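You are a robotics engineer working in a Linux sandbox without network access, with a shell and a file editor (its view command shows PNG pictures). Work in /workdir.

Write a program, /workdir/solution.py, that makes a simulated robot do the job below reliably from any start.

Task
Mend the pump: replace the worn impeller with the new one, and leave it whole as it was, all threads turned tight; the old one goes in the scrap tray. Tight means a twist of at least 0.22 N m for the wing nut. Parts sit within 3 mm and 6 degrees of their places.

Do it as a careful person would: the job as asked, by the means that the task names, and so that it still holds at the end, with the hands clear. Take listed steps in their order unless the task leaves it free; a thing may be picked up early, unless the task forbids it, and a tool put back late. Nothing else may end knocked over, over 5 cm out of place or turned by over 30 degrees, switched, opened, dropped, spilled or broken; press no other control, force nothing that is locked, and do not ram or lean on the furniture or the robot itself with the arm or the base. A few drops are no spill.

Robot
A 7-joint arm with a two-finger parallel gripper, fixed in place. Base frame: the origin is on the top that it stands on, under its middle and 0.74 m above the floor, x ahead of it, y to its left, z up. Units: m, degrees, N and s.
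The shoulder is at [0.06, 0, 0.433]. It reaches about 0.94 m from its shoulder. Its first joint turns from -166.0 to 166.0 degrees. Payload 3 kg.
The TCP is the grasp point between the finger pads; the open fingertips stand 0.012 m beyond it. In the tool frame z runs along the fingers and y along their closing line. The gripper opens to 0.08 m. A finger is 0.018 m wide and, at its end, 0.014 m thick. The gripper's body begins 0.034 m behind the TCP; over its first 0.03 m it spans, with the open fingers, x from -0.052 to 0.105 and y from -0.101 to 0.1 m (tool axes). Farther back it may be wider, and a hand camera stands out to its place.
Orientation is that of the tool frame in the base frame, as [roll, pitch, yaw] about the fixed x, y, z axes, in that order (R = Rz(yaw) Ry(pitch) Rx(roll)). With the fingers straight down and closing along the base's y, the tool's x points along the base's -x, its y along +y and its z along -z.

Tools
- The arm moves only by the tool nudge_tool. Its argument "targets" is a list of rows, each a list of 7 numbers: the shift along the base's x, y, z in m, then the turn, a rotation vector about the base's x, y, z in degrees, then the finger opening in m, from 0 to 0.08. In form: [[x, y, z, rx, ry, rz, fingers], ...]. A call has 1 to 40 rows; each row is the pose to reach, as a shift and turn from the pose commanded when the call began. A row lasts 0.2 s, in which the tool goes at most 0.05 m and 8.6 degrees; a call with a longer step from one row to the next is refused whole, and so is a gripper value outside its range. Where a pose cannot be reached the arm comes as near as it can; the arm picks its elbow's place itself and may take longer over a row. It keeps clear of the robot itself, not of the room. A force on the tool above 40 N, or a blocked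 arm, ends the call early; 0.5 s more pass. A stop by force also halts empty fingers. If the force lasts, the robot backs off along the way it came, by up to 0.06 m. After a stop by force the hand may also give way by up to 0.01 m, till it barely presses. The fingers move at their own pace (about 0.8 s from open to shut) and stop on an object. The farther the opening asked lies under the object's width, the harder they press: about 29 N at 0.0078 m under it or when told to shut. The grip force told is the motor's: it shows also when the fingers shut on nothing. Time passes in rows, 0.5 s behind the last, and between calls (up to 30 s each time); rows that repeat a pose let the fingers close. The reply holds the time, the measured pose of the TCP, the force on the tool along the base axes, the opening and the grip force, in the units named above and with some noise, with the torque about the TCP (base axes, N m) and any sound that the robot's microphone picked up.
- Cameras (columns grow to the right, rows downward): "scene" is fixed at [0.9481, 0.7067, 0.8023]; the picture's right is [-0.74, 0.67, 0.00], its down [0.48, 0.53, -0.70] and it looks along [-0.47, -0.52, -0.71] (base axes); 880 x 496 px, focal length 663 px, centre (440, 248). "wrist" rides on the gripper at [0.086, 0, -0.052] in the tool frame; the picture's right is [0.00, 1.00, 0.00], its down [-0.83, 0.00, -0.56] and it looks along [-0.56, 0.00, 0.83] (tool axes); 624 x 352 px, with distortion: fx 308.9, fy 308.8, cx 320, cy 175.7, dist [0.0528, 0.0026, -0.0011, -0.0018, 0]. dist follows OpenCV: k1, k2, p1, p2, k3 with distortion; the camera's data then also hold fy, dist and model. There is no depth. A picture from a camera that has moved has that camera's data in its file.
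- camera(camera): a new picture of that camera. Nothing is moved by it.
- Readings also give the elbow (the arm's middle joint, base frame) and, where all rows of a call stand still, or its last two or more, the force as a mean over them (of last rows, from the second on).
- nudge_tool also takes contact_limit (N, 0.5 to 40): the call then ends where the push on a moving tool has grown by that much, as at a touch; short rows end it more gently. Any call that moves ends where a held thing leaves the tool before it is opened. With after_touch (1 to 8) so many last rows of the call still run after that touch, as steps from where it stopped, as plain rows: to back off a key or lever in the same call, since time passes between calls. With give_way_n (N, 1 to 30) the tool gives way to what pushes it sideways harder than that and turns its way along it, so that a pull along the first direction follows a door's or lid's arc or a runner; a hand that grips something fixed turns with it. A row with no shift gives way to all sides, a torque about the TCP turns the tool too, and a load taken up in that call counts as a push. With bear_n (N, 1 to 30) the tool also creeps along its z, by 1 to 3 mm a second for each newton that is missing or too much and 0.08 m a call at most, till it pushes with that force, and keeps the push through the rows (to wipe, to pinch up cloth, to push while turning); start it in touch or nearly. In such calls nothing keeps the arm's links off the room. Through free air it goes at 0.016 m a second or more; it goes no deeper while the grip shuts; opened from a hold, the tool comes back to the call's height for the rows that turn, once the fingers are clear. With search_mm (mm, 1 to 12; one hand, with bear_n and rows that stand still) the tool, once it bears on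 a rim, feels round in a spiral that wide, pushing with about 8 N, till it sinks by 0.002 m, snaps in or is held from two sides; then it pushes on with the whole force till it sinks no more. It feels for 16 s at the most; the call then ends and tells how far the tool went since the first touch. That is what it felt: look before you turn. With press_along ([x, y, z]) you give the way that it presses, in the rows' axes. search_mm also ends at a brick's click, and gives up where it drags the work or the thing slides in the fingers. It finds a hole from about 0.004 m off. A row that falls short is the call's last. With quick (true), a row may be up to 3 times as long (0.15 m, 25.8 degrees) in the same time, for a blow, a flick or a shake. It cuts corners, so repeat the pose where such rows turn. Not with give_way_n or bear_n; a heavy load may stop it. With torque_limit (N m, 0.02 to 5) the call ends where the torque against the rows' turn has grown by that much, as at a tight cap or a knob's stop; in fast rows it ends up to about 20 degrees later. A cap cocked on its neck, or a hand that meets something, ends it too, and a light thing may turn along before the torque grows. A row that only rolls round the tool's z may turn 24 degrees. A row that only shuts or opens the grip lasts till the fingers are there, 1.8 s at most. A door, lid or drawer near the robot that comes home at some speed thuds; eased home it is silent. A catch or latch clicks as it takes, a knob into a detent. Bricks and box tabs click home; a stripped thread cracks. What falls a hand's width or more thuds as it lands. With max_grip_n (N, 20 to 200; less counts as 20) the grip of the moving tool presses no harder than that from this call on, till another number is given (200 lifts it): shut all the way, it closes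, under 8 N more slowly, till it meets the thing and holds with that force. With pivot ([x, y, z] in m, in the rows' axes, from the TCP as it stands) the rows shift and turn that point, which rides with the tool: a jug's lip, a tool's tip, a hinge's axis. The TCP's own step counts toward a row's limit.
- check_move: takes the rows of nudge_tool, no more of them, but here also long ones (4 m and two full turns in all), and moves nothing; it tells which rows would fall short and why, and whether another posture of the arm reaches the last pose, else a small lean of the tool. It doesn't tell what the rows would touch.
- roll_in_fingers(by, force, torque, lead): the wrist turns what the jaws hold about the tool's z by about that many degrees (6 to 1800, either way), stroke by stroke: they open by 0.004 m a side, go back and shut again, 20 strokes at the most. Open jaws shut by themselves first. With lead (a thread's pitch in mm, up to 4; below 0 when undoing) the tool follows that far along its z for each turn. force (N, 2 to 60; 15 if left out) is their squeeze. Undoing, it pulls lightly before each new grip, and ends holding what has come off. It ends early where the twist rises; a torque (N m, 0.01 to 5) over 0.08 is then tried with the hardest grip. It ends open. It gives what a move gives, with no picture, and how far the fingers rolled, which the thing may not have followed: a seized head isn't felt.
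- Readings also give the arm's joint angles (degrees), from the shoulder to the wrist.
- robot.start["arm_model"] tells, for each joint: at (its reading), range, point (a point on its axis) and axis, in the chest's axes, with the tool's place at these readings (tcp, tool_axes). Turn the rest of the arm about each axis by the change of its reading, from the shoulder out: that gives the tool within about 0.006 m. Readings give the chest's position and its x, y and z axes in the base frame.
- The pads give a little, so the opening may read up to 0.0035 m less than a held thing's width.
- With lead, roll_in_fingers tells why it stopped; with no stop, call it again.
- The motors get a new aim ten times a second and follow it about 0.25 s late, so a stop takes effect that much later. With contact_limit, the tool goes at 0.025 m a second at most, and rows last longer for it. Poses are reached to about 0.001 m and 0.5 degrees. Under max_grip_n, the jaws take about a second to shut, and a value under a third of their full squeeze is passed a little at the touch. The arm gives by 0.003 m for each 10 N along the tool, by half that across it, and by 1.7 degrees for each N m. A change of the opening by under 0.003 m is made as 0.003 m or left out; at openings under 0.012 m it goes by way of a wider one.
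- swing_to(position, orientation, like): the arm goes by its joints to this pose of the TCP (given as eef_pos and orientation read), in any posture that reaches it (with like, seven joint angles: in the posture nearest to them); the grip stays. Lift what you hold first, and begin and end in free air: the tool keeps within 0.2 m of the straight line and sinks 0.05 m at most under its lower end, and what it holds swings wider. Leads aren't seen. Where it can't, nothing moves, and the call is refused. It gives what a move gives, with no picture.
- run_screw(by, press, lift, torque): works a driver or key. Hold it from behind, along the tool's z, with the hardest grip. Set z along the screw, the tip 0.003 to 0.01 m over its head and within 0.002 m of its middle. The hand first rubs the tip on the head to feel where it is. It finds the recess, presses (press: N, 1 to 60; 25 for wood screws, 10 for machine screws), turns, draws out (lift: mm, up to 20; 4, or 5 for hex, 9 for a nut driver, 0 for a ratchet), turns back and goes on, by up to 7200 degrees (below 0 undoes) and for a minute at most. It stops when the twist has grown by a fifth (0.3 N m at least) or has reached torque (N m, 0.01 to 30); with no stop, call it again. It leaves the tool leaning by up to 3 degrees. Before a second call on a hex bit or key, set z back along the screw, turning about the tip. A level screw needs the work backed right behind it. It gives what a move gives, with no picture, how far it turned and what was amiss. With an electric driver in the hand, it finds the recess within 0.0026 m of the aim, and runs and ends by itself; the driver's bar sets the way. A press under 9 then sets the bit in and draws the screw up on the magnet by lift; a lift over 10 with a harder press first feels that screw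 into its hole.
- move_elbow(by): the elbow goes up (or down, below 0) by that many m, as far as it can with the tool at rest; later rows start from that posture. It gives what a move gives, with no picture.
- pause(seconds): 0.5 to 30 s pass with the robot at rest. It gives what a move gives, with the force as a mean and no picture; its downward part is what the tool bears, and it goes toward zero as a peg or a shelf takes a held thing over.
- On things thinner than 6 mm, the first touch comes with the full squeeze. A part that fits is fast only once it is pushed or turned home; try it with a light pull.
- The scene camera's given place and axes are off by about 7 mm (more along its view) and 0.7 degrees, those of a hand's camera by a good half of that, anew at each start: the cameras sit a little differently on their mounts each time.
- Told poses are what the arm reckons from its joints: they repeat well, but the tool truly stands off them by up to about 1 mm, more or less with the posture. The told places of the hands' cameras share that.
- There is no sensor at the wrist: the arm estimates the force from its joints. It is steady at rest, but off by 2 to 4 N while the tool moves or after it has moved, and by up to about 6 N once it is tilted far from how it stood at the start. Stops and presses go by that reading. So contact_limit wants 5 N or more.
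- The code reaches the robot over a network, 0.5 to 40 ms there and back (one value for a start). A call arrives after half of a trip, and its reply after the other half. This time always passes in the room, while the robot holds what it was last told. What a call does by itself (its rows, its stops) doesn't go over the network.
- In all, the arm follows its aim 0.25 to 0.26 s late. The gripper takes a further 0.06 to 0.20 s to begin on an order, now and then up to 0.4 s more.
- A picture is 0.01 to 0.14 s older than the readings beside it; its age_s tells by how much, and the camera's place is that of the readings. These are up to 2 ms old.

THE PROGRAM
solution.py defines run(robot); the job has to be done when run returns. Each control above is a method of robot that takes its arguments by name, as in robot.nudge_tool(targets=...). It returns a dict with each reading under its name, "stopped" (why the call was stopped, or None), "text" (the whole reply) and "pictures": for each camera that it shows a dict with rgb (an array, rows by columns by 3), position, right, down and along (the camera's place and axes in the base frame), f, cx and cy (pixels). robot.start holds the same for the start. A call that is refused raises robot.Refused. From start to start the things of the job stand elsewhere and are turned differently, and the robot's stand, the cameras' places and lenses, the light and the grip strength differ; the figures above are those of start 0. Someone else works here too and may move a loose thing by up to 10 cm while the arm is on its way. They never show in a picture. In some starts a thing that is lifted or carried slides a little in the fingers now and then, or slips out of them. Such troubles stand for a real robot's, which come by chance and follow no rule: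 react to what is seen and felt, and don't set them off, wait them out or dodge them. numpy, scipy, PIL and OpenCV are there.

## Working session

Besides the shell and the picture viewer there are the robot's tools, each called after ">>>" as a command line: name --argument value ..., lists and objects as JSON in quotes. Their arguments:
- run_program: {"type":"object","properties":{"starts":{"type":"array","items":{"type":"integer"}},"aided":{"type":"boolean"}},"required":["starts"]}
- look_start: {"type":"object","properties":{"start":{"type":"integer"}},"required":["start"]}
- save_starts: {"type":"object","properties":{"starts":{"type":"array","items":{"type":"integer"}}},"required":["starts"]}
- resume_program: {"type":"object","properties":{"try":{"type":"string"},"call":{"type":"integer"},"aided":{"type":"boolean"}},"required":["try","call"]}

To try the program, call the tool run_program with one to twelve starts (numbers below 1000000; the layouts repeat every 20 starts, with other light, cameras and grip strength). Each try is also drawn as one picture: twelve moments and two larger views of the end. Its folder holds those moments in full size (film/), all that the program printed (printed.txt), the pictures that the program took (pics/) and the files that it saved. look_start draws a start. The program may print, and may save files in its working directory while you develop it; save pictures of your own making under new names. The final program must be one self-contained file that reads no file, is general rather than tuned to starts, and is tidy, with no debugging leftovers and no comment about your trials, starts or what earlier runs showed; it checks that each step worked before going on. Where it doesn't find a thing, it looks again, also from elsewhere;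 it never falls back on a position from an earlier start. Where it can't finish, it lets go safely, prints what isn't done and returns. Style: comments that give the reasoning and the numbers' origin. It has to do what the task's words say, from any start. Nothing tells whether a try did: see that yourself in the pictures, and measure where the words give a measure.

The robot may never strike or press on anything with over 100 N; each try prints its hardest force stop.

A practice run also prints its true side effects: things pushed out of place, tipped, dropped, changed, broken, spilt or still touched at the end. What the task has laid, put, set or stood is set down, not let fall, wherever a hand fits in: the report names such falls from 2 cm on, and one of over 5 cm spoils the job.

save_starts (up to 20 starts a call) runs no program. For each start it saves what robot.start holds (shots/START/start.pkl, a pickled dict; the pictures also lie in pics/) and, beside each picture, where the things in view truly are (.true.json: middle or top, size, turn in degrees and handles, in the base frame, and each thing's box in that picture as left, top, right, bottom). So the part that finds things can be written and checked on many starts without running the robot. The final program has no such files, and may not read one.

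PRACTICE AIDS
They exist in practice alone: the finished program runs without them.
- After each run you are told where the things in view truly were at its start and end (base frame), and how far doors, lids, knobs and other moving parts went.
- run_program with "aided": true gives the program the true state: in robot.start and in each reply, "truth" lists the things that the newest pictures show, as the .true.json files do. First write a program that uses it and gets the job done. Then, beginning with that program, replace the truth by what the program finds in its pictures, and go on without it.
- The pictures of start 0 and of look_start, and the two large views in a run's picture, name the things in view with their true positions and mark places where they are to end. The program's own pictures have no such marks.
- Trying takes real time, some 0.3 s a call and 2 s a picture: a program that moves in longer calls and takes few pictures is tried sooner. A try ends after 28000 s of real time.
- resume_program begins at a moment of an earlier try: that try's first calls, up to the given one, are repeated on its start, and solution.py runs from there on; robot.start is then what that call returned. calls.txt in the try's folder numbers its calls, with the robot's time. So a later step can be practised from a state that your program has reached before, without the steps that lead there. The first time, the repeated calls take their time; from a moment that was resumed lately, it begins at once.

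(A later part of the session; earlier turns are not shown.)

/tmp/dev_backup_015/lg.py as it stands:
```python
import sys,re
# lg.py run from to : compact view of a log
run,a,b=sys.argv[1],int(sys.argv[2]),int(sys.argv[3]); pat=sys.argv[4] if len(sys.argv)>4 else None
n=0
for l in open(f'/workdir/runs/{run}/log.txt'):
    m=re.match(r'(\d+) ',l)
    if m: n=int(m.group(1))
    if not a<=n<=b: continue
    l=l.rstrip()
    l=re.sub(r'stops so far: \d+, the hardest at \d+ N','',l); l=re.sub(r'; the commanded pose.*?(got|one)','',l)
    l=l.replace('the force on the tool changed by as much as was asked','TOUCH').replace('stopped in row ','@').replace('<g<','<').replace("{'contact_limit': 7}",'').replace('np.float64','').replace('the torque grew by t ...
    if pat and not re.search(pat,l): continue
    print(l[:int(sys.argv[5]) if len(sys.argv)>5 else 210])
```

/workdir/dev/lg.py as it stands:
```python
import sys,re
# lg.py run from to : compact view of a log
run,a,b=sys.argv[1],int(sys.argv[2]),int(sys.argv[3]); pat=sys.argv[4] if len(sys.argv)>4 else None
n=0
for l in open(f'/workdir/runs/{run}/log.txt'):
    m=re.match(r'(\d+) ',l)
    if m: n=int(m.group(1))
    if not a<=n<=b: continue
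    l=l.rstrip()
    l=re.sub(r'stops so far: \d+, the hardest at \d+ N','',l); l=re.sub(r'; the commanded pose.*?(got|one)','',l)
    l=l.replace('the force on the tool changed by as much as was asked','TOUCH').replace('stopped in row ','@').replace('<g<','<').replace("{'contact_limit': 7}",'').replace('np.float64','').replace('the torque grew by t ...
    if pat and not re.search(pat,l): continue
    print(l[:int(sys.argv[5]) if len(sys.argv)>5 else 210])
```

>>> run_program --starts '[20,23,26,31,32,35,13,14,16,7,17,10]' --aided true

```text
start 20: the program ran to its end; ended at 1411 s after 956 calls; force stops 0; side effects: none; picture: runs/019_start20/film.png
truly, at the start (base frame, m): new impeller middle [0.493, 0.064, 0.01], turned -174.0 degrees; impeller cup middle [0.48, 0.17, 0.076], turned 180.0 degrees; clamp yoke middle [0.48, 0.156, 0.105], turned 180.0 degrees; wing nut middle [0.48, 0.114, 0.109], turned 180.0 degrees; wing nut middle [0.529, 0.198, 0.109], turned 180.0 degrees; wing nut middle [0.432, 0.198, 0.109], turned 180.0 degrees; pump scrap top [0.81, 0.15, 0.004], turned 180.0 degrees; wire spool middle [0.418, -0.377, 0.323], turned -125.0 degrees; wire spool middle [0.34, -0.377, 0.323], turned 139.0 degrees; pump leaflet middle [0.409, -0.127, 0.133], turned -167.0 degrees; penetrating oil can middle [0.62, -0.39, 0.381], turned 0.0 degrees
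truly, at the end (base frame, m): impeller cup middle [0.481, 0.17, 0.076], turned 180.0 degrees; clamp yoke middle [0.481, 0.155, 0.104], turned -180.0 degrees; wing nut middle [0.48, 0.114, 0.109], turned -39.0 degrees; wing nut middle [0.529, 0.198, 0.109], turned -33.0 degrees; wing nut middle [0.432, 0.198, 0.109], turned -170.0 degrees; worn impeller middle [0.81, 0.153, 0.014], turned 102.0 degrees; pump scrap top [0.811, 0.15, 0.004], turned 180.0 degrees; pump leaflet middle [0.409, -0.127, 0.133], turned -167.0 degrees; scrap tray middle [0.811, 0.15, 0.015], turned 180.0 degrees
The pump is mended.

start 23: the program ran to its end; ended at 1453 s after 976 calls; force stops 0; side effects: none; picture: runs/019_start23/film.png
truly, at the start (base frame, m): new impeller middle [0.484, -0.076, 0.01], turned -50.0 degrees; impeller cup middle [0.43, 0.12, 0.076], turned 180.0 degrees; clamp yoke middle [0.43, 0.106, 0.105], turned 180.0 degrees; wing nut middle [0.43, 0.064, 0.109], turned 180.0 degrees; wing nut middle [0.479, 0.148, 0.109], turned 180.0 degrees; wing nut middle [0.382, 0.148, 0.109], turned 180.0 degrees; pump scrap top [0.76, 0.1, 0.004], turned 180.0 degrees
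truly, at the end (base frame, m): impeller cup middle [0.43, 0.119, 0.076], turned 134.0 degrees; clamp yoke middle [0.431, 0.105, 0.104], turned 180.0 degrees; wing nut middle [0.43, 0.064, 0.109], turned 138.0 degrees; wing nut middle [0.479, 0.148, 0.109], turned -18.0 degrees; wing nut middle [0.382, 0.148, 0.109], turned -164.0 degrees; worn impeller middle [0.758, 0.099, 0.014], turned 98.0 degrees; pump scrap top [0.761, 0.1, 0.004], turned 180.0 degrees; pump leaflet middle [0.47, -0.241, 0.133], turned 178.0 degrees; scrap tray middle [0.761, 0.1, 0.015], turned 180.0 degrees
The pump is mended.

start 26: the program ran to its end; ended at 1282 s after 886 calls; force stops 1, the hardest at 40 N; side effects: none; picture: runs/019_start26/film.png
truly, at the start (base frame, m): new impeller middle [0.34, 0.243, 0.01], turned 87.0 degrees; impeller cup middle [0.29, 0.389, 0.076], turned -135.0 degrees; clamp yoke middle [0.3, 0.379, 0.105], turned -135.0 degrees; wing nut middle [0.329, 0.349, 0.109], turned -135.0 degrees; wing nut middle [0.304, 0.443, 0.109], turned -135.0 degrees; wing nut middle [0.236, 0.374, 0.109], turned -135.0 degrees; pump scrap top [0.537, 0.608, 0.004], turned -135.0 degrees; pump leaflet middle [0.534, 0.176, 0.133], turned -125.0 degrees; penetrating oil can middle [0.785, 0.092, 0.381], turned 45.0 degrees
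truly, at the end (base frame, m): impeller cup middle [0.29, 0.389, 0.076], turned -135.0 degrees; clamp yoke middle [0.301, 0.38, 0.104], turned -135.0 degrees; wing nut middle [0.329, 0.349, 0.109], turned -136.0 degrees; wing nut middle [0.304, 0.443, 0.109], turned 20.0 degrees; wing nut middle [0.236, 0.374, 0.109], turned -168.0 degrees; worn impeller middle [0.53, 0.605, 0.014], turned -158.0 degrees; pump scrap top [0.538, 0.609, 0.004], turned -135.0 degrees; pump leaflet middle [0.534, 0.176, 0.133], turned -125.0 degrees; scrap tray middle [0.538, 0.609, 0.015], turned -135.0 degrees
The pump is mended.

start 31: the program ran to its end; ended at 1358 s after 924 calls; force stops 1, the hardest at 40 N; side effects: none; picture: runs/019_start31/film.png
truly, at the start (base frame, m): new impeller middle [0.194, 0.269, 0.01], turned -36.0 degrees; impeller cup middle [0.48, 0.17, 0.076], turned 180.0 degrees; clamp yoke middle [0.48, 0.156, 0.105], turned 180.0 degrees; wing nut middle [0.48, 0.114, 0.109], turned 180.0 degrees; wing nut middle [0.529, 0.198, 0.109], turned 180.0 degrees; wing nut middle [0.432, 0.198, 0.109], turned 180.0 degrees; pump scrap top [0.81, 0.15, 0.004], turned 180.0 degrees; pump leaflet middle [0.538, -0.073, 0.133], turned 177.0 degrees; scrap tray middle [0.81, 0.15, 0.015], turned 180.0 degrees
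truly, at the end (base frame, m): impeller cup middle [0.48, 0.17, 0.076], turned -180.0 degrees; clamp yoke middle [0.481, 0.156, 0.104], turned 180.0 degrees; wing nut middle [0.48, 0.114, 0.109], turned -32.0 degrees; wing nut middle [0.529, 0.198, 0.109], turned -13.0 degrees; wing nut middle [0.432, 0.198, 0.109], turned -10.0 degrees; worn impeller middle [0.814, 0.147, 0.014], turned 101.0 degrees; pump scrap top [0.81, 0.15, 0.004], turned 180.0 degrees; pump leaflet middle [0.538, -0.073, 0.133], turned 177.0 degrees; scrap tray middle [0.81, 0.15, 0.015], turned 180.0 degrees
The pump is mended.

start 32: the program ran to its end; ended at 1788 s after 1024 calls; force stops 0; side effects: none; picture: runs/019_start32/film.png
truly, at the start (base frame, m): new impeller middle [0.265, -0.348, 0.01], turned -117.0 degrees; impeller cup middle [0.389, -0.29, 0.076], turned 135.0 degrees; clamp yoke middle [0.379, -0.3, 0.105], turned 135.0 degrees; wing nut middle [0.349, -0.33, 0.109], turned 135.0 degrees; wing nut middle [0.443, -0.304, 0.109], turned 135.0 degrees; wing nut middle [0.374, -0.236, 0.109], turned 135.0 degrees; pump scrap top [0.608, -0.537, 0.004], turned 135.0 degrees; wire spool middle [-0.042, -0.633, 0.323], turned -170.0 degrees; wire spool middle [-0.097, -0.578, 0.323], turned 94.0 degrees; wire spool middle [-0.153, -0.521, 0.323], turned 72.0 degrees; penetrating oil can middle [0.092, -0.785, 0.381], turned -45.0 degrees; pump leaflet middle [0.264, -0.568, 0.133], turned 131.0 degrees; lid middle [0.092, -0.785, 0.453], turned -45.0 degrees; swaging press lever middle [-0.049, -0.855, 0.446], turned to -0.0 degrees (shut 0.0, open 100.0)
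truly, at the end (base frame, m): impeller cup middle [0.389, -0.29, 0.076], turned -165.0 degrees; clamp yoke middle [0.386, -0.277, 0.105], turned 15.0 degrees; wing nut middle [0.509, -0.559, 0.009], turned 46.0 degrees; wing nut middle [0.443, -0.304, 0.11], turned -67.0 degrees; wing nut middle [0.444, -0.422, 0.007], turned -112.0 degrees; worn impeller middle [0.608, -0.541, 0.014], turned 105.0 degrees; pump scrap top [0.609, -0.538, 0.004], turned 135.0 degrees; pump leaflet middle [0.264, -0.568, 0.133], turned 131.0 degrees; scrap tray middle [0.609, -0.538, 0.015], turned 135.0 degrees
truly, parts that move: swaging press lever turns from 0 (shut) to 100 (open) degrees: -0 at the start, -0 to -0 on the way, -0 at the end
Stopped: the second wing nut has fallen and can't be stood up. Not done: tighten the second wing nut; tighten the third wing nut.

start 35: the program ran to its end; ended at 1388 s after 928 calls; force stops 0; side effects: none; picture: runs/019_start35/film.png
truly, at the start (base frame, m): new impeller middle [0.064, -0.23, 0.01], turned 173.0 degrees; impeller cup middle [0.07, -0.48, 0.076], turned 90.0 degrees; clamp yoke middle [0.056, -0.48, 0.105], turned 90.0 degrees; wing nut middle [0.014, -0.48, 0.109], turned 90.0 degrees; wing nut middle [0.098, -0.528, 0.109], turned 90.0 degrees; wing nut middle [0.098, -0.431, 0.109], turned 90.0 degrees; pump scrap top [0.05, -0.81, 0.004], turned 90.0 degrees; pump leaflet middle [-0.174, -0.433, 0.133], turned 94.0 degrees
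truly, at the end (base frame, m): impeller cup middle [0.071, -0.48, 0.076], turned 90.0 degrees; clamp yoke middle [0.055, -0.481, 0.104], turned 90.0 degrees; wing nut middle [0.014, -0.48, 0.109], turned -149.0 degrees; wing nut middle [0.098, -0.528, 0.109], turned 53.0 degrees; wing nut middle [0.098, -0.431, 0.109], turned -141.0 degrees; worn impeller middle [0.049, -0.795, 0.014], turned -121.0 degrees; pump scrap top [0.05, -0.811, 0.004], turned 90.0 degrees; pump leaflet middle [-0.174, -0.433, 0.133], turned 94.0 degrees; scrap tray middle [0.05, -0.811, 0.015], turned 90.0 degrees
The pump is mended.

start 13: the program ran to its end; ended at 1761 s after 1122 calls; force stops 0; side effects: none; picture: runs/019_start13/film.png
truly, at the start (base frame, m): new impeller middle [0.348, 0.201, 0.01], turned 165.0 degrees; impeller cup middle [0.48, 0.07, 0.076], turned 180.0 degrees; clamp yoke middle [0.48, 0.056, 0.105], turned 180.0 degrees; wing nut middle [0.48, 0.014, 0.109], turned 180.0 degrees; wing nut middle [0.529, 0.098, 0.109], turned 180.0 degrees; wing nut middle [0.432, 0.098, 0.109], turned 180.0 degrees; pump scrap top [0.81, 0.05, 0.004], turned 180.0 degrees; pump leaflet middle [0.416, -0.232, 0.133], turned 163.0 degrees
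truly, at the end (base frame, m): impeller cup middle [0.48, 0.07, 0.076], turned 120.0 degrees; clamp yoke middle [0.481, 0.056, 0.104], turned 180.0 degrees; wing nut middle [0.48, 0.014, 0.109], turned 135.0 degrees; wing nut middle [0.529, 0.098, 0.109], turned 24.0 degrees; wing nut middle [0.432, 0.098, 0.109], turned -178.0 degrees; worn impeller middle [0.809, 0.048, 0.014], turned 154.0 degrees; pump scrap top [0.812, 0.049, 0.004], turned -180.0 degrees; pump leaflet middle [0.416, -0.232, 0.133], turned 163.0 degrees; scrap tray middle [0.812, 0.049, 0.015], turned -180.0 degrees
The pump is mended.

start 14: the program ran to its end; ended at 1269 s after 857 calls; force stops 0; side effects: none; picture: runs/019_start14/film.png
truly, at the start (base frame, m): new impeller middle [0.658, 0.019, 0.01], turned 36.0 degrees; impeller cup middle [0.48, 0.12, 0.076], turned 180.0 degrees; clamp yoke middle [0.48, 0.106, 0.105], turned 180.0 degrees; wing nut middle [0.48, 0.064, 0.109], turned 180.0 degrees; wing nut middle [0.529, 0.148, 0.109], turned 180.0 degrees; wing nut middle [0.432, 0.148, 0.109], turned 180.0 degrees; pump scrap top [0.81, 0.1, 0.004], turned 180.0 degrees
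truly, at the end (base frame, m): impeller cup middle [0.481, 0.12, 0.076], turned -180.0 degrees; clamp yoke middle [0.481, 0.106, 0.104], turned 180.0 degrees; wing nut middle [0.48, 0.064, 0.109], turned -177.0 degrees; wing nut middle [0.529, 0.148, 0.109], turned 31.0 degrees; wing nut middle [0.432, 0.148, 0.109], turned 154.0 degrees; worn impeller middle [0.829, 0.095, 0.014], turned 97.0 degrees; pump scrap top [0.811, 0.1, 0.004], turned 180.0 degrees; pump leaflet middle [0.528, -0.251, 0.133], turned -178.0 degrees; scrap tray middle [0.811, 0.1, 0.015], turned 180.0 degrees
The pump is mended.

start 16: the program ran to its end; ended at 1297 s after 892 calls; force stops 1, the hardest at 40 N; side effects: none; picture: runs/019_start16/film.png
truly, at the start (base frame, m): new impeller middle [0.484, -0.027, 0.01], turned -164.0 degrees; impeller cup middle [0.43, 0.12, 0.076], turned 180.0 degrees; clamp yoke middle [0.43, 0.106, 0.105], turned 180.0 degrees; wing nut middle [0.43, 0.064, 0.109], turned 180.0 degrees; wing nut middle [0.479, 0.148, 0.109], turned 180.0 degrees; wing nut middle [0.382, 0.148, 0.109], turned 180.0 degrees; pump scrap top [0.76, 0.1, 0.004], turned 180.0 degrees; scrap tray middle [0.76, 0.1, 0.015], turned 180.0 degrees
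truly, at the end (base frame, m): impeller cup middle [0.43, 0.12, 0.076], turned 180.0 degrees; clamp yoke middle [0.431, 0.105, 0.104], turned 180.0 degrees; wing nut middle [0.43, 0.064, 0.109], turned 136.0 degrees; wing nut middle [0.479, 0.148, 0.109], turned -24.0 degrees; wing nut middle [0.382, 0.148, 0.109], turned -172.0 degrees; worn impeller middle [0.758, 0.098, 0.014], turned 53.0 degrees; pump scrap top [0.761, 0.1, 0.004], turned 180.0 degrees; pump leaflet middle [0.442, -0.245, 0.133], turned -178.0 degrees; scrap tray middle [0.761, 0.1, 0.015], turned 180.0 degrees
The pump is mended.

start 7: the program ran to its end; ended at 924 s after 584 calls; force stops 0; side effects: none; picture: runs/019_start7/film.png
truly, at the start (base frame, m): new impeller middle [0.182, 0.474, 0.01], turned -173.0 degrees; impeller cup middle [0.29, 0.389, 0.076], turned -135.0 degrees; clamp yoke middle [0.3, 0.379, 0.105], turned -135.0 degrees; wing nut middle [0.329, 0.349, 0.109], turned -135.0 degrees; wing nut middle [0.304, 0.443, 0.109], turned -135.0 degrees; wing nut middle [0.236, 0.374, 0.109], turned -135.0 degrees; pump scrap top [0.537, 0.608, 0.004], turned -135.0 degrees; pump leaflet middle [0.517, 0.187, 0.133], turned -132.0 degrees; wire spool middle [0.633, -0.042, 0.323], turned -80.0 degrees; penetrating oil can middle [0.785, 0.092, 0.381], turned 45.0 degrees; lid middle [0.785, 0.092, 0.453], turned 45.0 degrees
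truly, at the end (base frame, m): impeller cup middle [0.289, 0.389, 0.076], turned -135.0 degrees; clamp yoke middle [0.502, 0.449, 0.02], turned -151.0 degrees; wing nut middle [0.304, 0.565, 0.009], turned 29.0 degrees; wing nut middle [0.35, 0.604, 0.009], turned -3.0 degrees; wing nut middle [0.406, 0.626, 0.009], turned -7.0 degrees; worn impeller middle [0.55, 0.601, 0.014], turned -69.0 degrees; pump scrap top [0.539, 0.61, 0.004], turned -135.0 degrees; scrap tray middle [0.539, 0.61, 0.015], turned -135.0 degrees; pump leaflet middle [0.517, 0.187, 0.133], turned -132.0 degrees
Stopped: the yoke could not be taken from the bench. Not done: fit the yoke; tighten the first wing nut; tighten the second wing nut; tighten the third wing nut.

start 17: the program ran to its end; ended at 1340 s after 923 calls; force stops 0; side effects: none; picture: runs/019_start17/film.png
truly, at the start (base frame, m): new impeller middle [0.356, 0.092, 0.01], turned -113.0 degrees; impeller cup middle [0.361, 0.318, 0.076], turned -135.0 degrees; clamp yoke middle [0.371, 0.308, 0.105], turned -135.0 degrees; wing nut middle [0.4, 0.279, 0.109], turned -135.0 degrees; wing nut middle [0.375, 0.372, 0.109], turned -135.0 degrees; wing nut middle [0.306, 0.304, 0.109], turned -135.0 degrees; pump scrap top [0.608, 0.538, 0.004], turned -135.0 degrees; wire spool middle [0.648, -0.168, 0.323], turned -176.0 degrees; wire spool middle [0.591, -0.224, 0.323], turned 162.0 degrees; wire spool middle [0.537, -0.279, 0.323], turned -157.0 degrees; pump leaflet middle [0.669, 0.167, 0.133], turned -140.0 degrees; penetrating oil can middle [0.856, 0.021, 0.381], turned 45.0 degrees; lid middle [0.856, 0.021, 0.453], turned 45.0 degrees
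truly, at the end (base frame, m): impeller cup middle [0.361, 0.319, 0.076], turned -139.0 degrees; clamp yoke middle [0.371, 0.309, 0.104], turned -135.0 degrees; wing nut middle [0.4, 0.279, 0.109], turned -13.0 degrees; wing nut middle [0.375, 0.372, 0.109], turned 15.0 degrees; wing nut middle [0.306, 0.304, 0.109], turned 172.0 degrees; worn impeller middle [0.609, 0.544, 0.014], turned -165.0 degrees; pump scrap top [0.608, 0.538, 0.004], turned -135.0 degrees; pump leaflet middle [0.669, 0.167, 0.133], turned -140.0 degrees; scrap tray middle [0.608, 0.538, 0.015], turned -135.0 degrees
The pump is mended.

start 10: the program ran to its end; ended at 1301 s after 900 calls; force stops 0; side effects: none; picture: runs/019_start10/film.png
truly, at the start (base frame, m): new impeller middle [0.447, 0.304, 0.01], turned 4.0 degrees; impeller cup middle [0.48, 0.17, 0.076], turned 180.0 degrees; clamp yoke middle [0.48, 0.156, 0.105], turned 180.0 degrees; wing nut middle [0.48, 0.114, 0.109], turned 180.0 degrees; wing nut middle [0.529, 0.198, 0.109], turned 180.0 degrees; wing nut middle [0.432, 0.198, 0.109], turned 180.0 degrees; pump scrap top [0.81, 0.15, 0.004], turned 180.0 degrees
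truly, at the end (base frame, m): impeller cup middle [0.481, 0.17, 0.076], turned 180.0 degrees; clamp yoke middle [0.48, 0.156, 0.104], turned -180.0 degrees; wing nut middle [0.48, 0.114, 0.109], turned 153.0 degrees; wing nut middle [0.529, 0.198, 0.109], turned -13.0 degrees; wing nut middle [0.432, 0.198, 0.109], turned -16.0 degrees; worn impeller middle [0.816, 0.149, 0.014], turned 101.0 degrees; pump scrap top [0.811, 0.15, 0.004], turned 180.0 degrees; pump leaflet middle [0.507, -0.125, 0.133], turned -169.0 degrees; scrap tray middle [0.811, 0.15, 0.015], turned 180.0 degrees
The pump is mended.
```

```bash
cd /workdir/dev; for s in 20 23 26 31 32 35 13 14 16 7 17 10; do echo "== $s"; python lg.py 019_start$s 0 2000 'SLIPPED|find_again|grab|REFUSED|False|unflip|move_elbow|force on the tool (ex|rose|went)|above' 170 | grep -v 'watch' | head -24; done
```

```text
== 20
1 2s rise<travel<look_from_above<find_pump [403.4, -213.2, 330.0] y-0.1 l-0 F [0, 0, -2] T -0.16 w80.0 j [152, 0, 43, -31]
2 5s travel<look_from_above<find_pump<survey [519.9, 188.8, 329.9] y22.3 l34 F [0, 0, 0] T 0.0 w80.0 j [106, -6, 89, 5]
3 6s travel<look_from_above<find_pump<survey [520.4, 188.4, 329.8] y22.3 l34 F [0, 0, 0] T -0.02 w80.0 j [106, -6, 88, 5]
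4 PIC look_from_above<find_pump<survey new impeller(493, 64, 10) y-174.0 t0 impeller cup(480, 170, 76) y180.0 t0 clamp yoke(480, 156, 105) y180.0 t0 wing nut(480, 114, 10
34 44s rise<travel<look_from_above<locate [485.1, 172.6, 330.5] y172.5 l0 F [0, 0, -2] T -0.14 w80.0 j [142, 3, 43, -153]
35 50s travel<look_from_above<locate<look_round [518.6, 185.1, 329.7] y22.1 l34 F [0, 1, -3] T -0.09 w80.0 j [107, -6, 88, 5]
36 51s travel<look_from_above<locate<look_round [519.1, 186.0, 329.6] y22.1 l34 F [0, 0, -3] T -0.11 w80.0 j [107, -6, 88, 5]
37 PIC look_from_above<locate<look_round
38 57s travel<look_from_above<locate<look_round [464.7, 209.2, 330.2] y112.1 l34 F [0, 0, 0] T -0.14 w80.0 j [137, -37, 60, -50]
39 58s travel<look_from_above<locate<look_round [464.6, 209.2, 330.1] y112.1 l34 F [0, 0, 0] T -0.14 w80.0 j [137, -37, 60, -50] {'by': 0.2} out of reach, approached as f
40 58s travel<look_from_above<locate<look_round [464.3, 209.3, 329.0] y112.1 l34 F [0, 0, 1] T -0.14 w80.0 j [137, -37, 60, -50]
41 PIC look_from_above<locate<look_round
42 64s travel<look_from_above<locate<look_round [639.3, 158.2, 341.9] y15.1 l20 F [0, 0, 0] T 0.04 w80.0 j [93, -6, 80, 4]
43 65s travel<look_from_above<locate<look_round [639.4, 158.6, 342.2] y15.2 l20 F [0, 0, 0] T 0.04 w80.0 j [93, -6, 80, 4]
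44 PIC look_from_above<locate<look_round
   >> seated ('new impeller', False, [0.6, 1.0, 3.0], 0.6, 1.4)
== 23
1 4s travel<look_from_above<find_pump<survey [459.5, 144.2, 330.3] y20.0 l34 F [0, -1, 0] T 0.12 w80.0 j [123, 1, 83, -2]
2 5s travel<look_from_above<find_pump<survey [459.5, 144.0, 329.1] y19.9 l34 F [0, -1, 0] T 0.1 w80.0 j [123, 1, 83, -2]
3 PIC look_from_above<find_pump<survey new impeller(484, -76, 10) y-50.0 t0 impeller cup(430, 120, 76) y180.0 t0 clamp yoke(430, 106, 105) y180.0 t0 wing nut(430, 64, 109
   >> SLIPPED
363 524s jaws<find_fallen<find_again [630.8, 213.9, 160.1] y95.4 l0 F [-1, 0, 0] T 0.13 w80.0 j [113, -7, 32, -70]
367 PIC views<find_fallen<find_again impeller cup(600, 209, 29) y101.0 t90 clamp yoke(617, -15, 12) y165.0 t0
370 PIC views<find_fallen<find_again worn impelle(430, 120, 76) y180.0 t0
373 PIC views<find_fallen<find_again
   >> find_again ('cup', '[584.4, 205.3, 29.0] y101.3', 90, False)
374 550s jaws<grab<pick_up<take_off [671.8, 214.1, 209.6] y-179.5 l8 F [-1, -1, -1] T 0.13 w75.0 j [110, -24, 32, -144]
375 552s travel<go<grab<pick_up [599.8, 208.1, 160.6] y-158.8 l-32 F [-1, -1, -1] T 0.06 w75.0 j [89, -17, 78, -169]
376 554s travel<go<grab<pick_up [600.1, 208.5, 79.1] y-158.9 l-32 F [0, -2, 0] T -0.05 w75.0 j [84, -20, 73, -168]
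377 558s feel_to<grab<pick_up<take_off [600.1, 209.0, 29.4] y-158.9 l-32 F [-1, -1, 0] T 0.15 w75.0 j [80, -21, 71, -168] 
378 559s jaws<close_on<grab<pick_up [600.2, 208.6, 29.1] y-158.8 l-32 F [-1, 0, 0] T 0.12 w57.3 j [80, -21, 71, -168]
   >> grab ('cup', 48)
389 579s jaws<find_fallen<find_again<pick_up [621.2, 239.1, 68.7] y143.2 l49 F [-1, 0, 0] T 0.08 w80.0 j [108, -78, 32, -33]
393 PIC views<find_fallen<find_again impeller cup(622, 240, 16) y133.0 t0
396 PIC views<find_fallen<find_again
399 PIC views<find_fallen<find_again
400 608s jaws<feel_top<find_again<pick_up [659.7, 243.2, 209.1] y-176.8 l8 F [-1, -1, 0] T 0.13 w0.0 j [110, -22, 31, -145]
401 612s travel<go<feel_top<find_again [622.0, 238.6, 160.0] y68.1 l-0 F [-1, -1, 0] T 0.1 w0.0 j [113, 2, 32, -47]
402 613s travel<go<feel_top<find_again [622.0, 238.8, 94.1] y68.2 l0 F [-1, 0, -1] T 0.09 w0.0 j [110, 2, 27, -47]
403 614s feel_top<find_again<pick_up<take_off [622.2, 238.8, 60.3] y68.2 l0 F [0, -1, -1] T 0.2 w0.0 j [107, 2, 24, -47]
404 619s feel_to<lower<feel_top<find_again [622.3, 238.7, 44.3] y68.2 l0 F [-1, 0, 0] T 0.14 w0.0 j [106, 2, 23, -47]  @20: TOUCH
== 26
1 4s travel<look_from_above<find_pump<survey [306.2, 424.9, 329.8] y60.2 l34 F [-1, -2, 2] T -0.18 w79.9 j [108, -4, 88, 3]
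2 4s travel<look_from_above<find_pump<survey [306.5, 424.6, 328.7] y60.0 l34 F [-1, -2, 2] T -0.13 w79.9 j [108, -4, 88, 3]
3 PIC look_from_above<find_pump<survey new impeller(340, 243, 10) y87.0 t0 impeller cup(290, 389, 76) y-135.0 t0 clamp yoke(300, 379, 105) y-135.0 t0 wing nut(329, 349, 1
== 31
1 3s travel<look_from_above<find_pump<survey [520.4, 192.0, 329.9] y22.6 l34 F [0, 2, 2] T 0.13 w80.0 j [106, -1, 88, 1]
2 4s travel<look_from_above<find_pump<survey [520.2, 191.7, 328.7] y22.5 l34 F [0, 1, 2] T 0.12 w80.0 j [106, -1, 88, 1]
3 PIC look_from_above<find_pump<survey new impeller(194, 269, 10) y-36.0 t0 impeller cup(480, 170, 76) y180.0 t0 clamp yoke(480, 156, 105) y180.0 t0 wing nut(480, 114, 10
32 37s rise<travel<look_from_above<locate [487.4, 166.4, 329.2] y171.5 l0 F [0, 1, 0] T 0.06 w80.0 j [142, 14, 44, -160]
33 44s travel<look_from_above<locate<look_round [520.7, 184.4, 330.5] y21.6 l34 F [-1, 0, 1] T -0.07 w80.0 j [105, 26, 94, -22]
34 45s travel<look_from_above<locate<look_round [520.0, 184.5, 329.8] y21.6 l34 F [-1, 1, 2] T 0.06 w80.0 j [105, 26, 94, -22]
35 PIC look_from_above<locate<look_round
36 51s travel<look_from_above<locate<look_round [465.3, 207.2, 330.0] y111.7 l34 F [-1, 1, 0] T 0.17 w80.0 j [139, 1, 50, -79]
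37 52s travel<look_from_above<locate<look_round [465.7, 207.8, 329.4] y111.7 l34 F [0, 2, 0] T 0.08 w80.0 j [139, 1, 50, -79]
38 PIC look_from_above<locate<look_round
39 57s travel<look_from_above<locate<look_round [640.4, 156.9, 342.7] y15.2 l20 F [-1, 2, 1] T 0.02 w80.0 j [92, -20, 84, 13]
40 58s travel<look_from_above<locate<look_round [640.3, 156.9, 342.6] y15.2 l20 F [-1, 2, 1] T 0.02 w80.0 j [92, -20, 84, 13]
41 PIC look_from_above<locate<look_round
   >> close_on ('first wing nut', False, '[602.0, 297.8, 0.0] y156.6', [-0.4, 0.0, 13.9])
795 1186s rise<travel<look_from_above<locate [706.9, 154.4, 329.8] y-1.1 l0 F [0, 2, -1] T -0.08 w79.6 j [97, 9, 57, 8]  
== 32
1 5s travel<look_from_above<find_pump<survey [406.3, -298.1, 330.2] y-40.5 l34 F [0, 0, 0] T -0.04 w79.9 j [116, -4, 85, 3]
2 6s travel<look_from_above<find_pump<survey [407.0, -297.1, 329.1] y-40.5 l34 F [0, -1, 0] T -0.08 w79.9 j [116, -4, 85, 3]
3 PIC look_from_above<find_pump<survey new impeller(265, -348, 10) y-117.0 t0 impeller cup(389, -290, 76) y135.0 t0 clamp yoke(379, -300, 105) y135.0 t0 wing nut(349, -33
   >> SLIPPED
228 323s jaws<find_fallen<find_again [505.2, -325.6, 160.1] y84.1 l-0 F [-1, 0, -1] T 0.13 w79.9 j [125, -23, 28, -104]
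232 PIC views<find_fallen<find_again wing nut(537, -418, 9) y-95.0 t0 wing nut(569, -291, 8) y-78.0 t90
235 PIC views<find_fallen<find_again
238 PIC views<find_fallen<find_again
   >> find_again ('second wing nut', '[577.8, -288.8, 7.9] y-78.8', 92, False)
239 348s jaws<grab<pick_up<take_off [527.9, -359.4, 209.8] y123.9 l8 F [-1, 0, -1] T 0.15 w41.9 j [122, -31, 28, -138]
240 352s travel<go<grab<pick_up [569.2, -291.0, 159.5] y11.1 l0 F [-1, 0, 1] T 0.13 w41.9 j [118, -9, 30, -34]
241 354s travel<go<grab<pick_up [568.8, -290.0, 63.3] y11.2 l0 F [0, 1, 0] T 0.21 w41.9 j [113, -11, 21, -32]
242 358s feel_to<grab<pick_up<take_off [568.8, -290.1, 13.1] y11.2 l0 F [0, 0, 2] T 0.33 w41.9 j [109, -12, 18, -32] 
243 359s jaws<close_on<grab<pick_up [568.8, -290.1, 13.0] y11.2 l0 F [0, 0, 1] T 0.31 w31.6 j [109, -12, 18, -32]
   >> close_on ('second wing nut', False, '[577.8, -288.8, 7.9] y-78.8', [-9.1, 0.0, 5.1])
   >> grab ('second wing nut', 40)
253 374s jaws<find_fallen<find_again<pick_up [590.2, -306.8, 65.7] y14.9 l40 F [-1, 0, -2] T 0.18 w79.7 j [73, -21, 76, -26]
257 PIC views<find_fallen<find_again wing nut(574, -309, 7) y-68.0 t122
260 PIC views<find_fallen<find_again
263 PIC views<find_fallen<find_again
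   >> find_again ('second wing nut', '[580.6, -305.8, 11.0] y-67.6', 122, False)
264 395s jaws<grab<pick_up<take_off [621.1, -336.6, 209.5] y130.3 l8 F [0, 1, -1] T 0.09 w41.6 j [108, -28, 33, -142]
265 400s travel<go<grab<pick_up [574.0, -308.2, 159.8] y22.4 l-16 F [-1, 1, 1] T 0.13 w41.6 j [121, 9, 17, -67]
266 401s travel<go<grab<pick_up [573.8, -308.7, 64.9] y22.4 l-16 F [0, -1, 1] T 0.16 w41.6 j [116, 7, 10, -68]
== 35
1 2s rise<travel<look_from_above<find_pump [156.8, -481.4, 330.1] y0.0 l0 F [1, 0, -1] T -0.14 w80.0 j [136, 0, 44, -78]
2 6s travel<look_from_above<find_pump<survey [79.6, -513.3, 330.8] y-87.8 l34 F [1, 0, 1] T 0.17 w80.0 j [102, 1, 89, -1]
3 7s travel<look_from_above<find_pump<survey [80.7, -513.8, 329.3] y-87.8 l34 F [1, 1, 2] T 0.25 w80.0 j [102, 1, 89, -1]
4 PIC look_from_above<find_pump<survey new impeller(64, -230, 10) y173.0 t0 impeller cup(70, -480, 76) y90.0 t0 clamp yoke(56, -480, 105) y90.0 t0 wing nut(14, -480, 109)
33 42s rise<travel<look_from_above<locate [69.7, -489.1, 330.4] y61.5 l0 F [1, 1, 0] T -0.07 w80.0 j [137, 1, 44, -151]
34 48s travel<look_from_above<locate<look_round [70.4, -521.8, 329.7] y-88.9 l34 F [1, 0, 2] T 0.25 w80.0 j [100, -11, 91, 9]
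35 49s travel<look_from_above<locate<look_round [71.3, -522.3, 329.5] y-88.8 l34 F [1, 1, 2] T 0.17 w80.0 j [100, -11, 92, 9]
36 PIC look_from_above<locate<look_round
37 55s travel<look_from_above<locate<look_round [112.4, -479.6, 330.7] y1.0 l34 F [0, 0, 0] T 0.09 w80.0 j [131, -40, 63, -49]
38 56s travel<look_from_above<locate<look_round [112.5, -479.4, 330.2] y1.0 l34 F [0, 0, 0] T 0.08 w80.0 j [131, -40, 63, -49] {'by': 0.2} out of reach, approached as far
39 57s travel<look_from_above<locate<look_round [112.6, -479.4, 328.9] y1.0 l34 F [1, 0, 1] T 0.04 w80.0 j [131, -40, 63, -48]
40 PIC look_from_above<locate<look_round
41 62s travel<look_from_above<locate<look_round [70.2, -638.2, 342.2] y-89.2 l20 F [1, 0, 2] T -0.04 w80.0 j [81, -13, 86, 8]
42 63s travel<look_from_above<locate<look_round [70.0, -638.1, 342.2] y-89.2 l20 F [1, 0, 2] T 0.04 w80.0 j [81, -13, 86, 8]
43 PIC look_from_above<locate<look_round
774 1159s rise<travel<look_from_above<locate [60.6, -710.9, 330.1] y89.8 l0 F [2, 0, 0] T -0.12 w80.0 j [84, -6, 61, -176]
785 1184s rise<travel<look_from_above<locate [61.3, -711.2, 330.3] y-90.9 l-0 F [1, 0, -1] T -0.14 w80.0 j [83, 17, 63, -8]
== 13
1 2s travel<look_from_above<find_pump<survey [511.2, 67.3, 330.0] y8.7 l34 F [0, 2, 2] T 0.16 w80.1 j [116, 0, 85, 0]
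2 4s travel<look_from_above<find_pump<survey [511.3, 67.8, 330.0] y8.7 l34 F [0, 1, 2] T 0.13 w80.1 j [116, 0, 85, 0]
3 PIC look_from_above<find_pump<survey new impeller(348, 201, 10) y165.0 t0 impeller cup(480, 70, 76) y180.0 t0 clamp yoke(480, 56, 105) y180.0 t0 wing nut(480, 14, 109) 
388 574s rise<travel<look_from_above<locate [815.8, 46.7, 329.4] y3.7 l-0 F [0, 0, -1] T 0.04 w44.5 j [66, -5, 68, 2]
389 576s travel<look_from_above<locate<put_in_tray [774.4, 44.4, 343.0] y3.7 l20 F [0, 0, 0] T 0.13 w44.5 j [37, -5, 103, 1]
390 577s travel<look_from_above<locate<put_in_tray [774.1, 44.3, 342.6] y3.6 l20 F [1, 0, 0] T 0.12 w44.5 j [37, -5, 103, 1]
391 PIC look_from_above<locate<put_in_tray worn impelle(767, 44, 325) y152.0 t20
   >> SLIPPED
419 618s jaws<find_fallen<find_again [478.2, 134.4, 159.6] y94.4 l0 F [0, 0, 0] T 0.18 w79.6 j [147, -19, 17, -62]
423 PIC views<find_fallen<find_again new impeller(467, 215, 10) y160.0 t0 scrap tray(812, 49, 15) y-180.0 t0
426 PIC views<find_fallen<find_again
429 PIC views<find_fallen<find_again
   >> find_again ('new impeller', '[466.5, 214.6, 0.0] y40.6', 0, True)
471 706s rise<travel<look_from_above<locate [685.5, 74.5, 330.4] y21.7 l-0 F [0, 0, -1] T 0.08 w79.8 j [107, 8, 53, -20]
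   >> SLIPPED
538 821s jaws<find_fallen<find_again [680.5, 159.2, 120.2] y148.9 l0 F [1, 0, 0] T 0.09 w79.8 j [103, -24, 35, -119]
542 PIC views<find_fallen<find_again wing nut(661, 134, 7) y-29.0 t122
545 PIC views<find_fallen<find_again
548 PIC views<find_fallen<find_again
   >> find_again ('first wing nut', '[664.6, 140.4, 11.0] y-29.0', 122, False)
549 851s jaws<grab<pick_up<do_up [720.3, 155.3, 209.3] y174.5 l8 F [-1, 0, 1] T 0.06 w41.9 j [102, -29, 36, -141]
550 856s travel<go<grab<pick_up [660.7, 133.5, 160.4] y60.8 l-24 F [0, 0, 0] T -0.05 w41.9 j [121, 10, 11, -68]
551 857s travel<go<grab<pick_up [661.2, 133.6, 65.7] y60.8 l-24 F [1, 0, 1] T 0.15 w41.9 j [115, 8, 3, -70]
552 861s feel_to<grab<pick_up<do_up [660.7, 133.7, 15.7] y60.8 l-24 F [-1, 1, 2] T 0.13 w41.9 j [110, 6, 1, -71] 
== 14
1 3s travel<look_from_above<find_pump<survey [539.3, 124.5, 330.6] y14.6 l34 F [2, 4, 1] T 0.26 w80.1 j [107, 2, 88, -2]
2 4s travel<look_from_above<find_pump<survey [539.2, 125.2, 329.1] y14.6 l34 F [2, 3, 0] T 0.24 w80.1 j [107, 2, 88, -2]
3 PIC look_from_above<find_pump<survey new impeller(658, 19, 10) y36.0 t0 impeller cup(480, 120, 76) y180.0 t0 clamp yoke(480, 106, 105) y180.0 t0 wing nut(480, 64, 109) 
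== 16
1 2s rise<travel<look_from_above<find_pump [495.3, 184.9, 330.6] y-0.1 l-0 F [0, 3, -1] T -0.07 w80.1 j [140, 0, 44, 23]
2 4s travel<look_from_above<find_pump<survey [480.9, 133.9, 329.7] y17.6 l34 F [2, 3, -1] T 0.07 w80.1 j [119, 0, 84, 0]
3 5s travel<look_from_above<find_pump<survey [481.1, 134.0, 328.7] y17.5 l34 F [1, 3, -1] T 0.15 w80.1 j [119, 0, 84, 0]
4 PIC look_from_above<find_pump<survey new impeller(484, -27, 10) y-164.0 t0 impeller cup(430, 120, 76) y180.0 t0 clamp yoke(430, 106, 105) y180.0 t0 wing nut(430, 64, 10
33 40s rise<travel<look_from_above<locate [437.8, 106.7, 330.1] y166.4 l0 F [3, 2, 0] T -0.06 w80.1 j [154, 18, 45, -164]
34 46s travel<look_from_above<locate<look_round [470.0, 131.5, 330.2] y18.0 l34 F [2, 2, 0] T 0.04 w80.1 j [121, 17, 87, -17]
35 46s travel<look_from_above<locate<look_round [469.9, 131.8, 329.0] y17.9 l34 F [2, 1, 2] T 0.02 w80.1 j [121, 18, 87, -17]
36 PIC look_from_above<locate<look_round
37 52s travel<look_from_above<locate<look_round [416.5, 158.6, 329.8] y107.7 l34 F [0, 4, -1] T -0.09 w80.1 j [150, 0, 50, -77]
38 53s travel<look_from_above<locate<look_round [416.5, 159.1, 329.3] y107.7 l34 F [3, 4, 0] T -0.15 w80.1 j [150, 0, 50, -77]
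39 PIC look_from_above<locate<look_round
40 59s travel<look_from_above<locate<look_round [670.8, 126.8, 330.4] y11.6 l34 F [2, 0, 0] T -0.09 w80.1 j [65, -20, 106, 11]
41 60s travel<look_from_above<locate<look_round [670.7, 127.2, 329.3] y11.7 l34 F [4, 2, 0] T 0.04 w80.1 j [65, -20, 106, 11]
42 PIC look_from_above<locate<look_round
== 7
1 4s travel<look_from_above<find_pump<survey [312.1, 433.7, 329.6] y59.9 l34 F [1, 0, 0] T 0.16 w80.0 j [105, -3, 88, 2]
2 4s travel<look_from_above<find_pump<survey [312.5, 433.6, 329.7] y59.7 l34 F [1, 0, 0] T 0.15 w80.0 j [105, -3, 88, 2]
3 PIC look_from_above<find_pump<survey new impeller(182, 474, 10) y-173.0 t0 impeller cup(290, 389, 76) y-135.0 t0 clamp yoke(300, 379, 105) y-135.0 t0 wing nut(329, 349,
398 580s rise<travel<look_from_above<locate [550.6, 600.4, 330.1] y140.6 l0 F [0, 0, -1] T 0.01 w44.9 j [56, -2, 73, -88]
399 583s travel<look_from_above<locate<put_in_tray [418.0, 455.5, 368.5] y52.1 l-0 F [1, -1, 0] T 0.05 w44.9 j [116, 1, 54, -1]
400 584s travel<look_from_above<locate<put_in_tray [418.1, 455.6, 368.4] y51.7 l-0 F [1, -1, 0] T 0.08 w44.9 j [116, 1, 54, -1]
401 PIC look_from_above<locate<put_in_tray worn impelle(418, 456, 362) y-158.0 t0
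476 708s rise<travel<look_from_above<locate [495.8, 458.8, 330.0] y-118.7 l-0 F [-1, 0, 0] T 0.15 w79.6 j [105, -12, 54, -186]
484 727s rise<travel<look_from_above<locate [497.1, 463.7, 330.3] y-120.4 l0 F [-2, 0, -1] T 0.12 w79.6 j [104, -19, 55, -180]
497 756s rise<travel<look_from_above<locate [497.1, 463.2, 330.5] y59.6 l0 F [-1, 0, -1] T 0.1 w79.6 j [105, 9, 54, -19]
505 771s rise<travel<look_from_above<locate [497.2, 463.2, 329.7] y-150.5 l0 F [-1, -1, -2] T 0.2 w79.6 j [105, -6, 53, -158]
513 789s rise<travel<look_from_above<locate [497.6, 463.8, 330.3] y-150.5 l0 F [-1, 0, -1] T -0.01 w79.6 j [105, -11, 54, -155]
524 815s rise<travel<look_from_above<locate [497.0, 463.0, 330.3] y29.8 l-0 F [-2, 0, -2] T 0.0 w79.6 j [105, 7, 54, 12]
535 836s rise<travel<look_from_above<locate [497.6, 463.3, 330.0] y89.6 l0 F [-1, 0, -2] T 0.02 w79.6 j [104, 10, 54, -49]
543 850s rise<travel<look_from_above<locate [497.2, 463.1, 330.3] y179.5 l0 F [-2, 1, -3] T 0.1 w79.6 j [105, 0, 53, -132]
551 868s rise<travel<look_from_above<locate [497.3, 463.4, 330.1] y179.8 l0 F [-2, 1, -3] T 0.03 w79.6 j [105, -4, 53, -130]
563 892s rise<travel<look_from_above<locate [490.2, 464.1, 329.9] y3.0 l-0 F [-1, 0, -1] T 0.1 w79.6 j [106, 14, 54, 34]
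576 914s rise<travel<look_from_above<locate [489.6, 465.0, 330.2] y2.9 l-0 F [-1, -1, -3] T 0.15 w79.6 j [105, 12, 54, 36]
== 17
1 2s rise<travel<look_from_above<find_pump [450.5, 18.2, 329.6] y0.0 l0 F [1, 0, -1] T -0.08 w79.9 j [154, 0, 43, 2]
2 4s travel<look_from_above<find_pump<survey [390.8, 340.1, 330.2] y45.9 l34 F [3, -1, -1] T -0.2 w79.9 j [112, -4, 87, 4]
3 5s travel<look_from_above<find_pump<survey [391.1, 340.3, 329.8] y45.8 l34 F [3, 0, -1] T -0.15 w79.9 j [112, -4, 87, 4]
4 PIC look_from_above<find_pump<survey new impeller(356, 92, 10) y-113.0 t0 impeller cup(361, 318, 76) y-135.0 t0 clamp yoke(371, 308, 105) y-135.0 t0 wing nut(400, 279, 
   >> SLIPPED
363 525s jaws<reach_for<find_again [360.4, 318.3, 160.1] y75.1 l0 F [1, 0, 0] T 0.15 w74.9 j [148, -1, 16, -27]
364 526s travel<go<reach_for<find_again [360.4, 318.3, 160.2] y75.1 l0 F [2, 0, 0] T 0.15 w74.9 j [148, -1, 16, -27]
365 527s travel<go<reach_for<find_again [360.1, 318.3, 123.4] y75.1 l-0 F [3, -1, -1] T 0.15 w74.9 j [146, -2, 10, -27]
366 530s feel_to<reach_for<find_again [360.8, 318.2, 87.9] y75.1 l-0 F [2, 0, 0] T 0.08 w74.9 j [144, -2, 6, -26] 
367 532s jaws<close_on<reach_for<find_again [360.7, 318.2, 88.0] y75.1 l-0 F [1, 0, 0] T 0.08 w57.8 j [144, -2, 6, -26]
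368 532s jaws<let_go<find_again [360.7, 318.2, 88.0] y75.1 l-0 F [1, 0, 0] T 0.08 w74.6 j [144, -2, 6, -26]
369 533s rise<let_go<find_again [360.6, 317.7, 138.0] y75.1 l-0 F [2, 0, -2] T -0.04 w74.6 j [147, -2, 12, -26]
   >> find_again ('cup', '[360.6, 318.0, 60.0] y45.1', 0, False)
407 594s rise<travel<look_from_above<locate [608.6, 542.8, 330.6] y44.8 l0 F [1, -1, 0] T 0.03 w44.9 j [58, 2, 72, -1]
408 596s travel<look_from_above<locate<put_in_tray [468.2, 404.3, 368.2] y44.8 l-0 F [2, 0, -1] T 0.04 w44.9 j [117, 1, 54, 0]
409 597s travel<look_from_above<locate<put_in_tray [468.2, 404.2, 368.1] y44.8 l-0 F [2, 0, -2] T 0.01 w44.9 j [117, 0, 54, 0]
410 PIC look_from_above<locate<put_in_tray worn impelle(468, 405, 361) y-165.0 t0
== 10
1 5s travel<look_from_above<find_pump<survey [519.8, 186.3, 330.2] y21.9 l34 F [1, 0, -1] T 0.2 w80.0 j [106, 4, 88, -3]
2 6s travel<look_from_above<find_pump<survey [519.9, 186.1, 328.5] y21.9 l34 F [0, 0, -1] T 0.24 w80.0 j [106, 4, 88, -3]
3 PIC look_from_above<find_pump<survey new impeller(447, 304, 10) y4.0 t0 impeller cup(480, 170, 76) y180.0 t0 clamp yoke(480, 156, 105) y180.0 t0 wing nut(480, 114, 109)
640 948s rise<travel<look_from_above<locate [706.7, 154.1, 331.1] y-2.5 l0 F [-1, 1, -2] T 0.13 w79.9 j [97, 18, 58, 4]
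```

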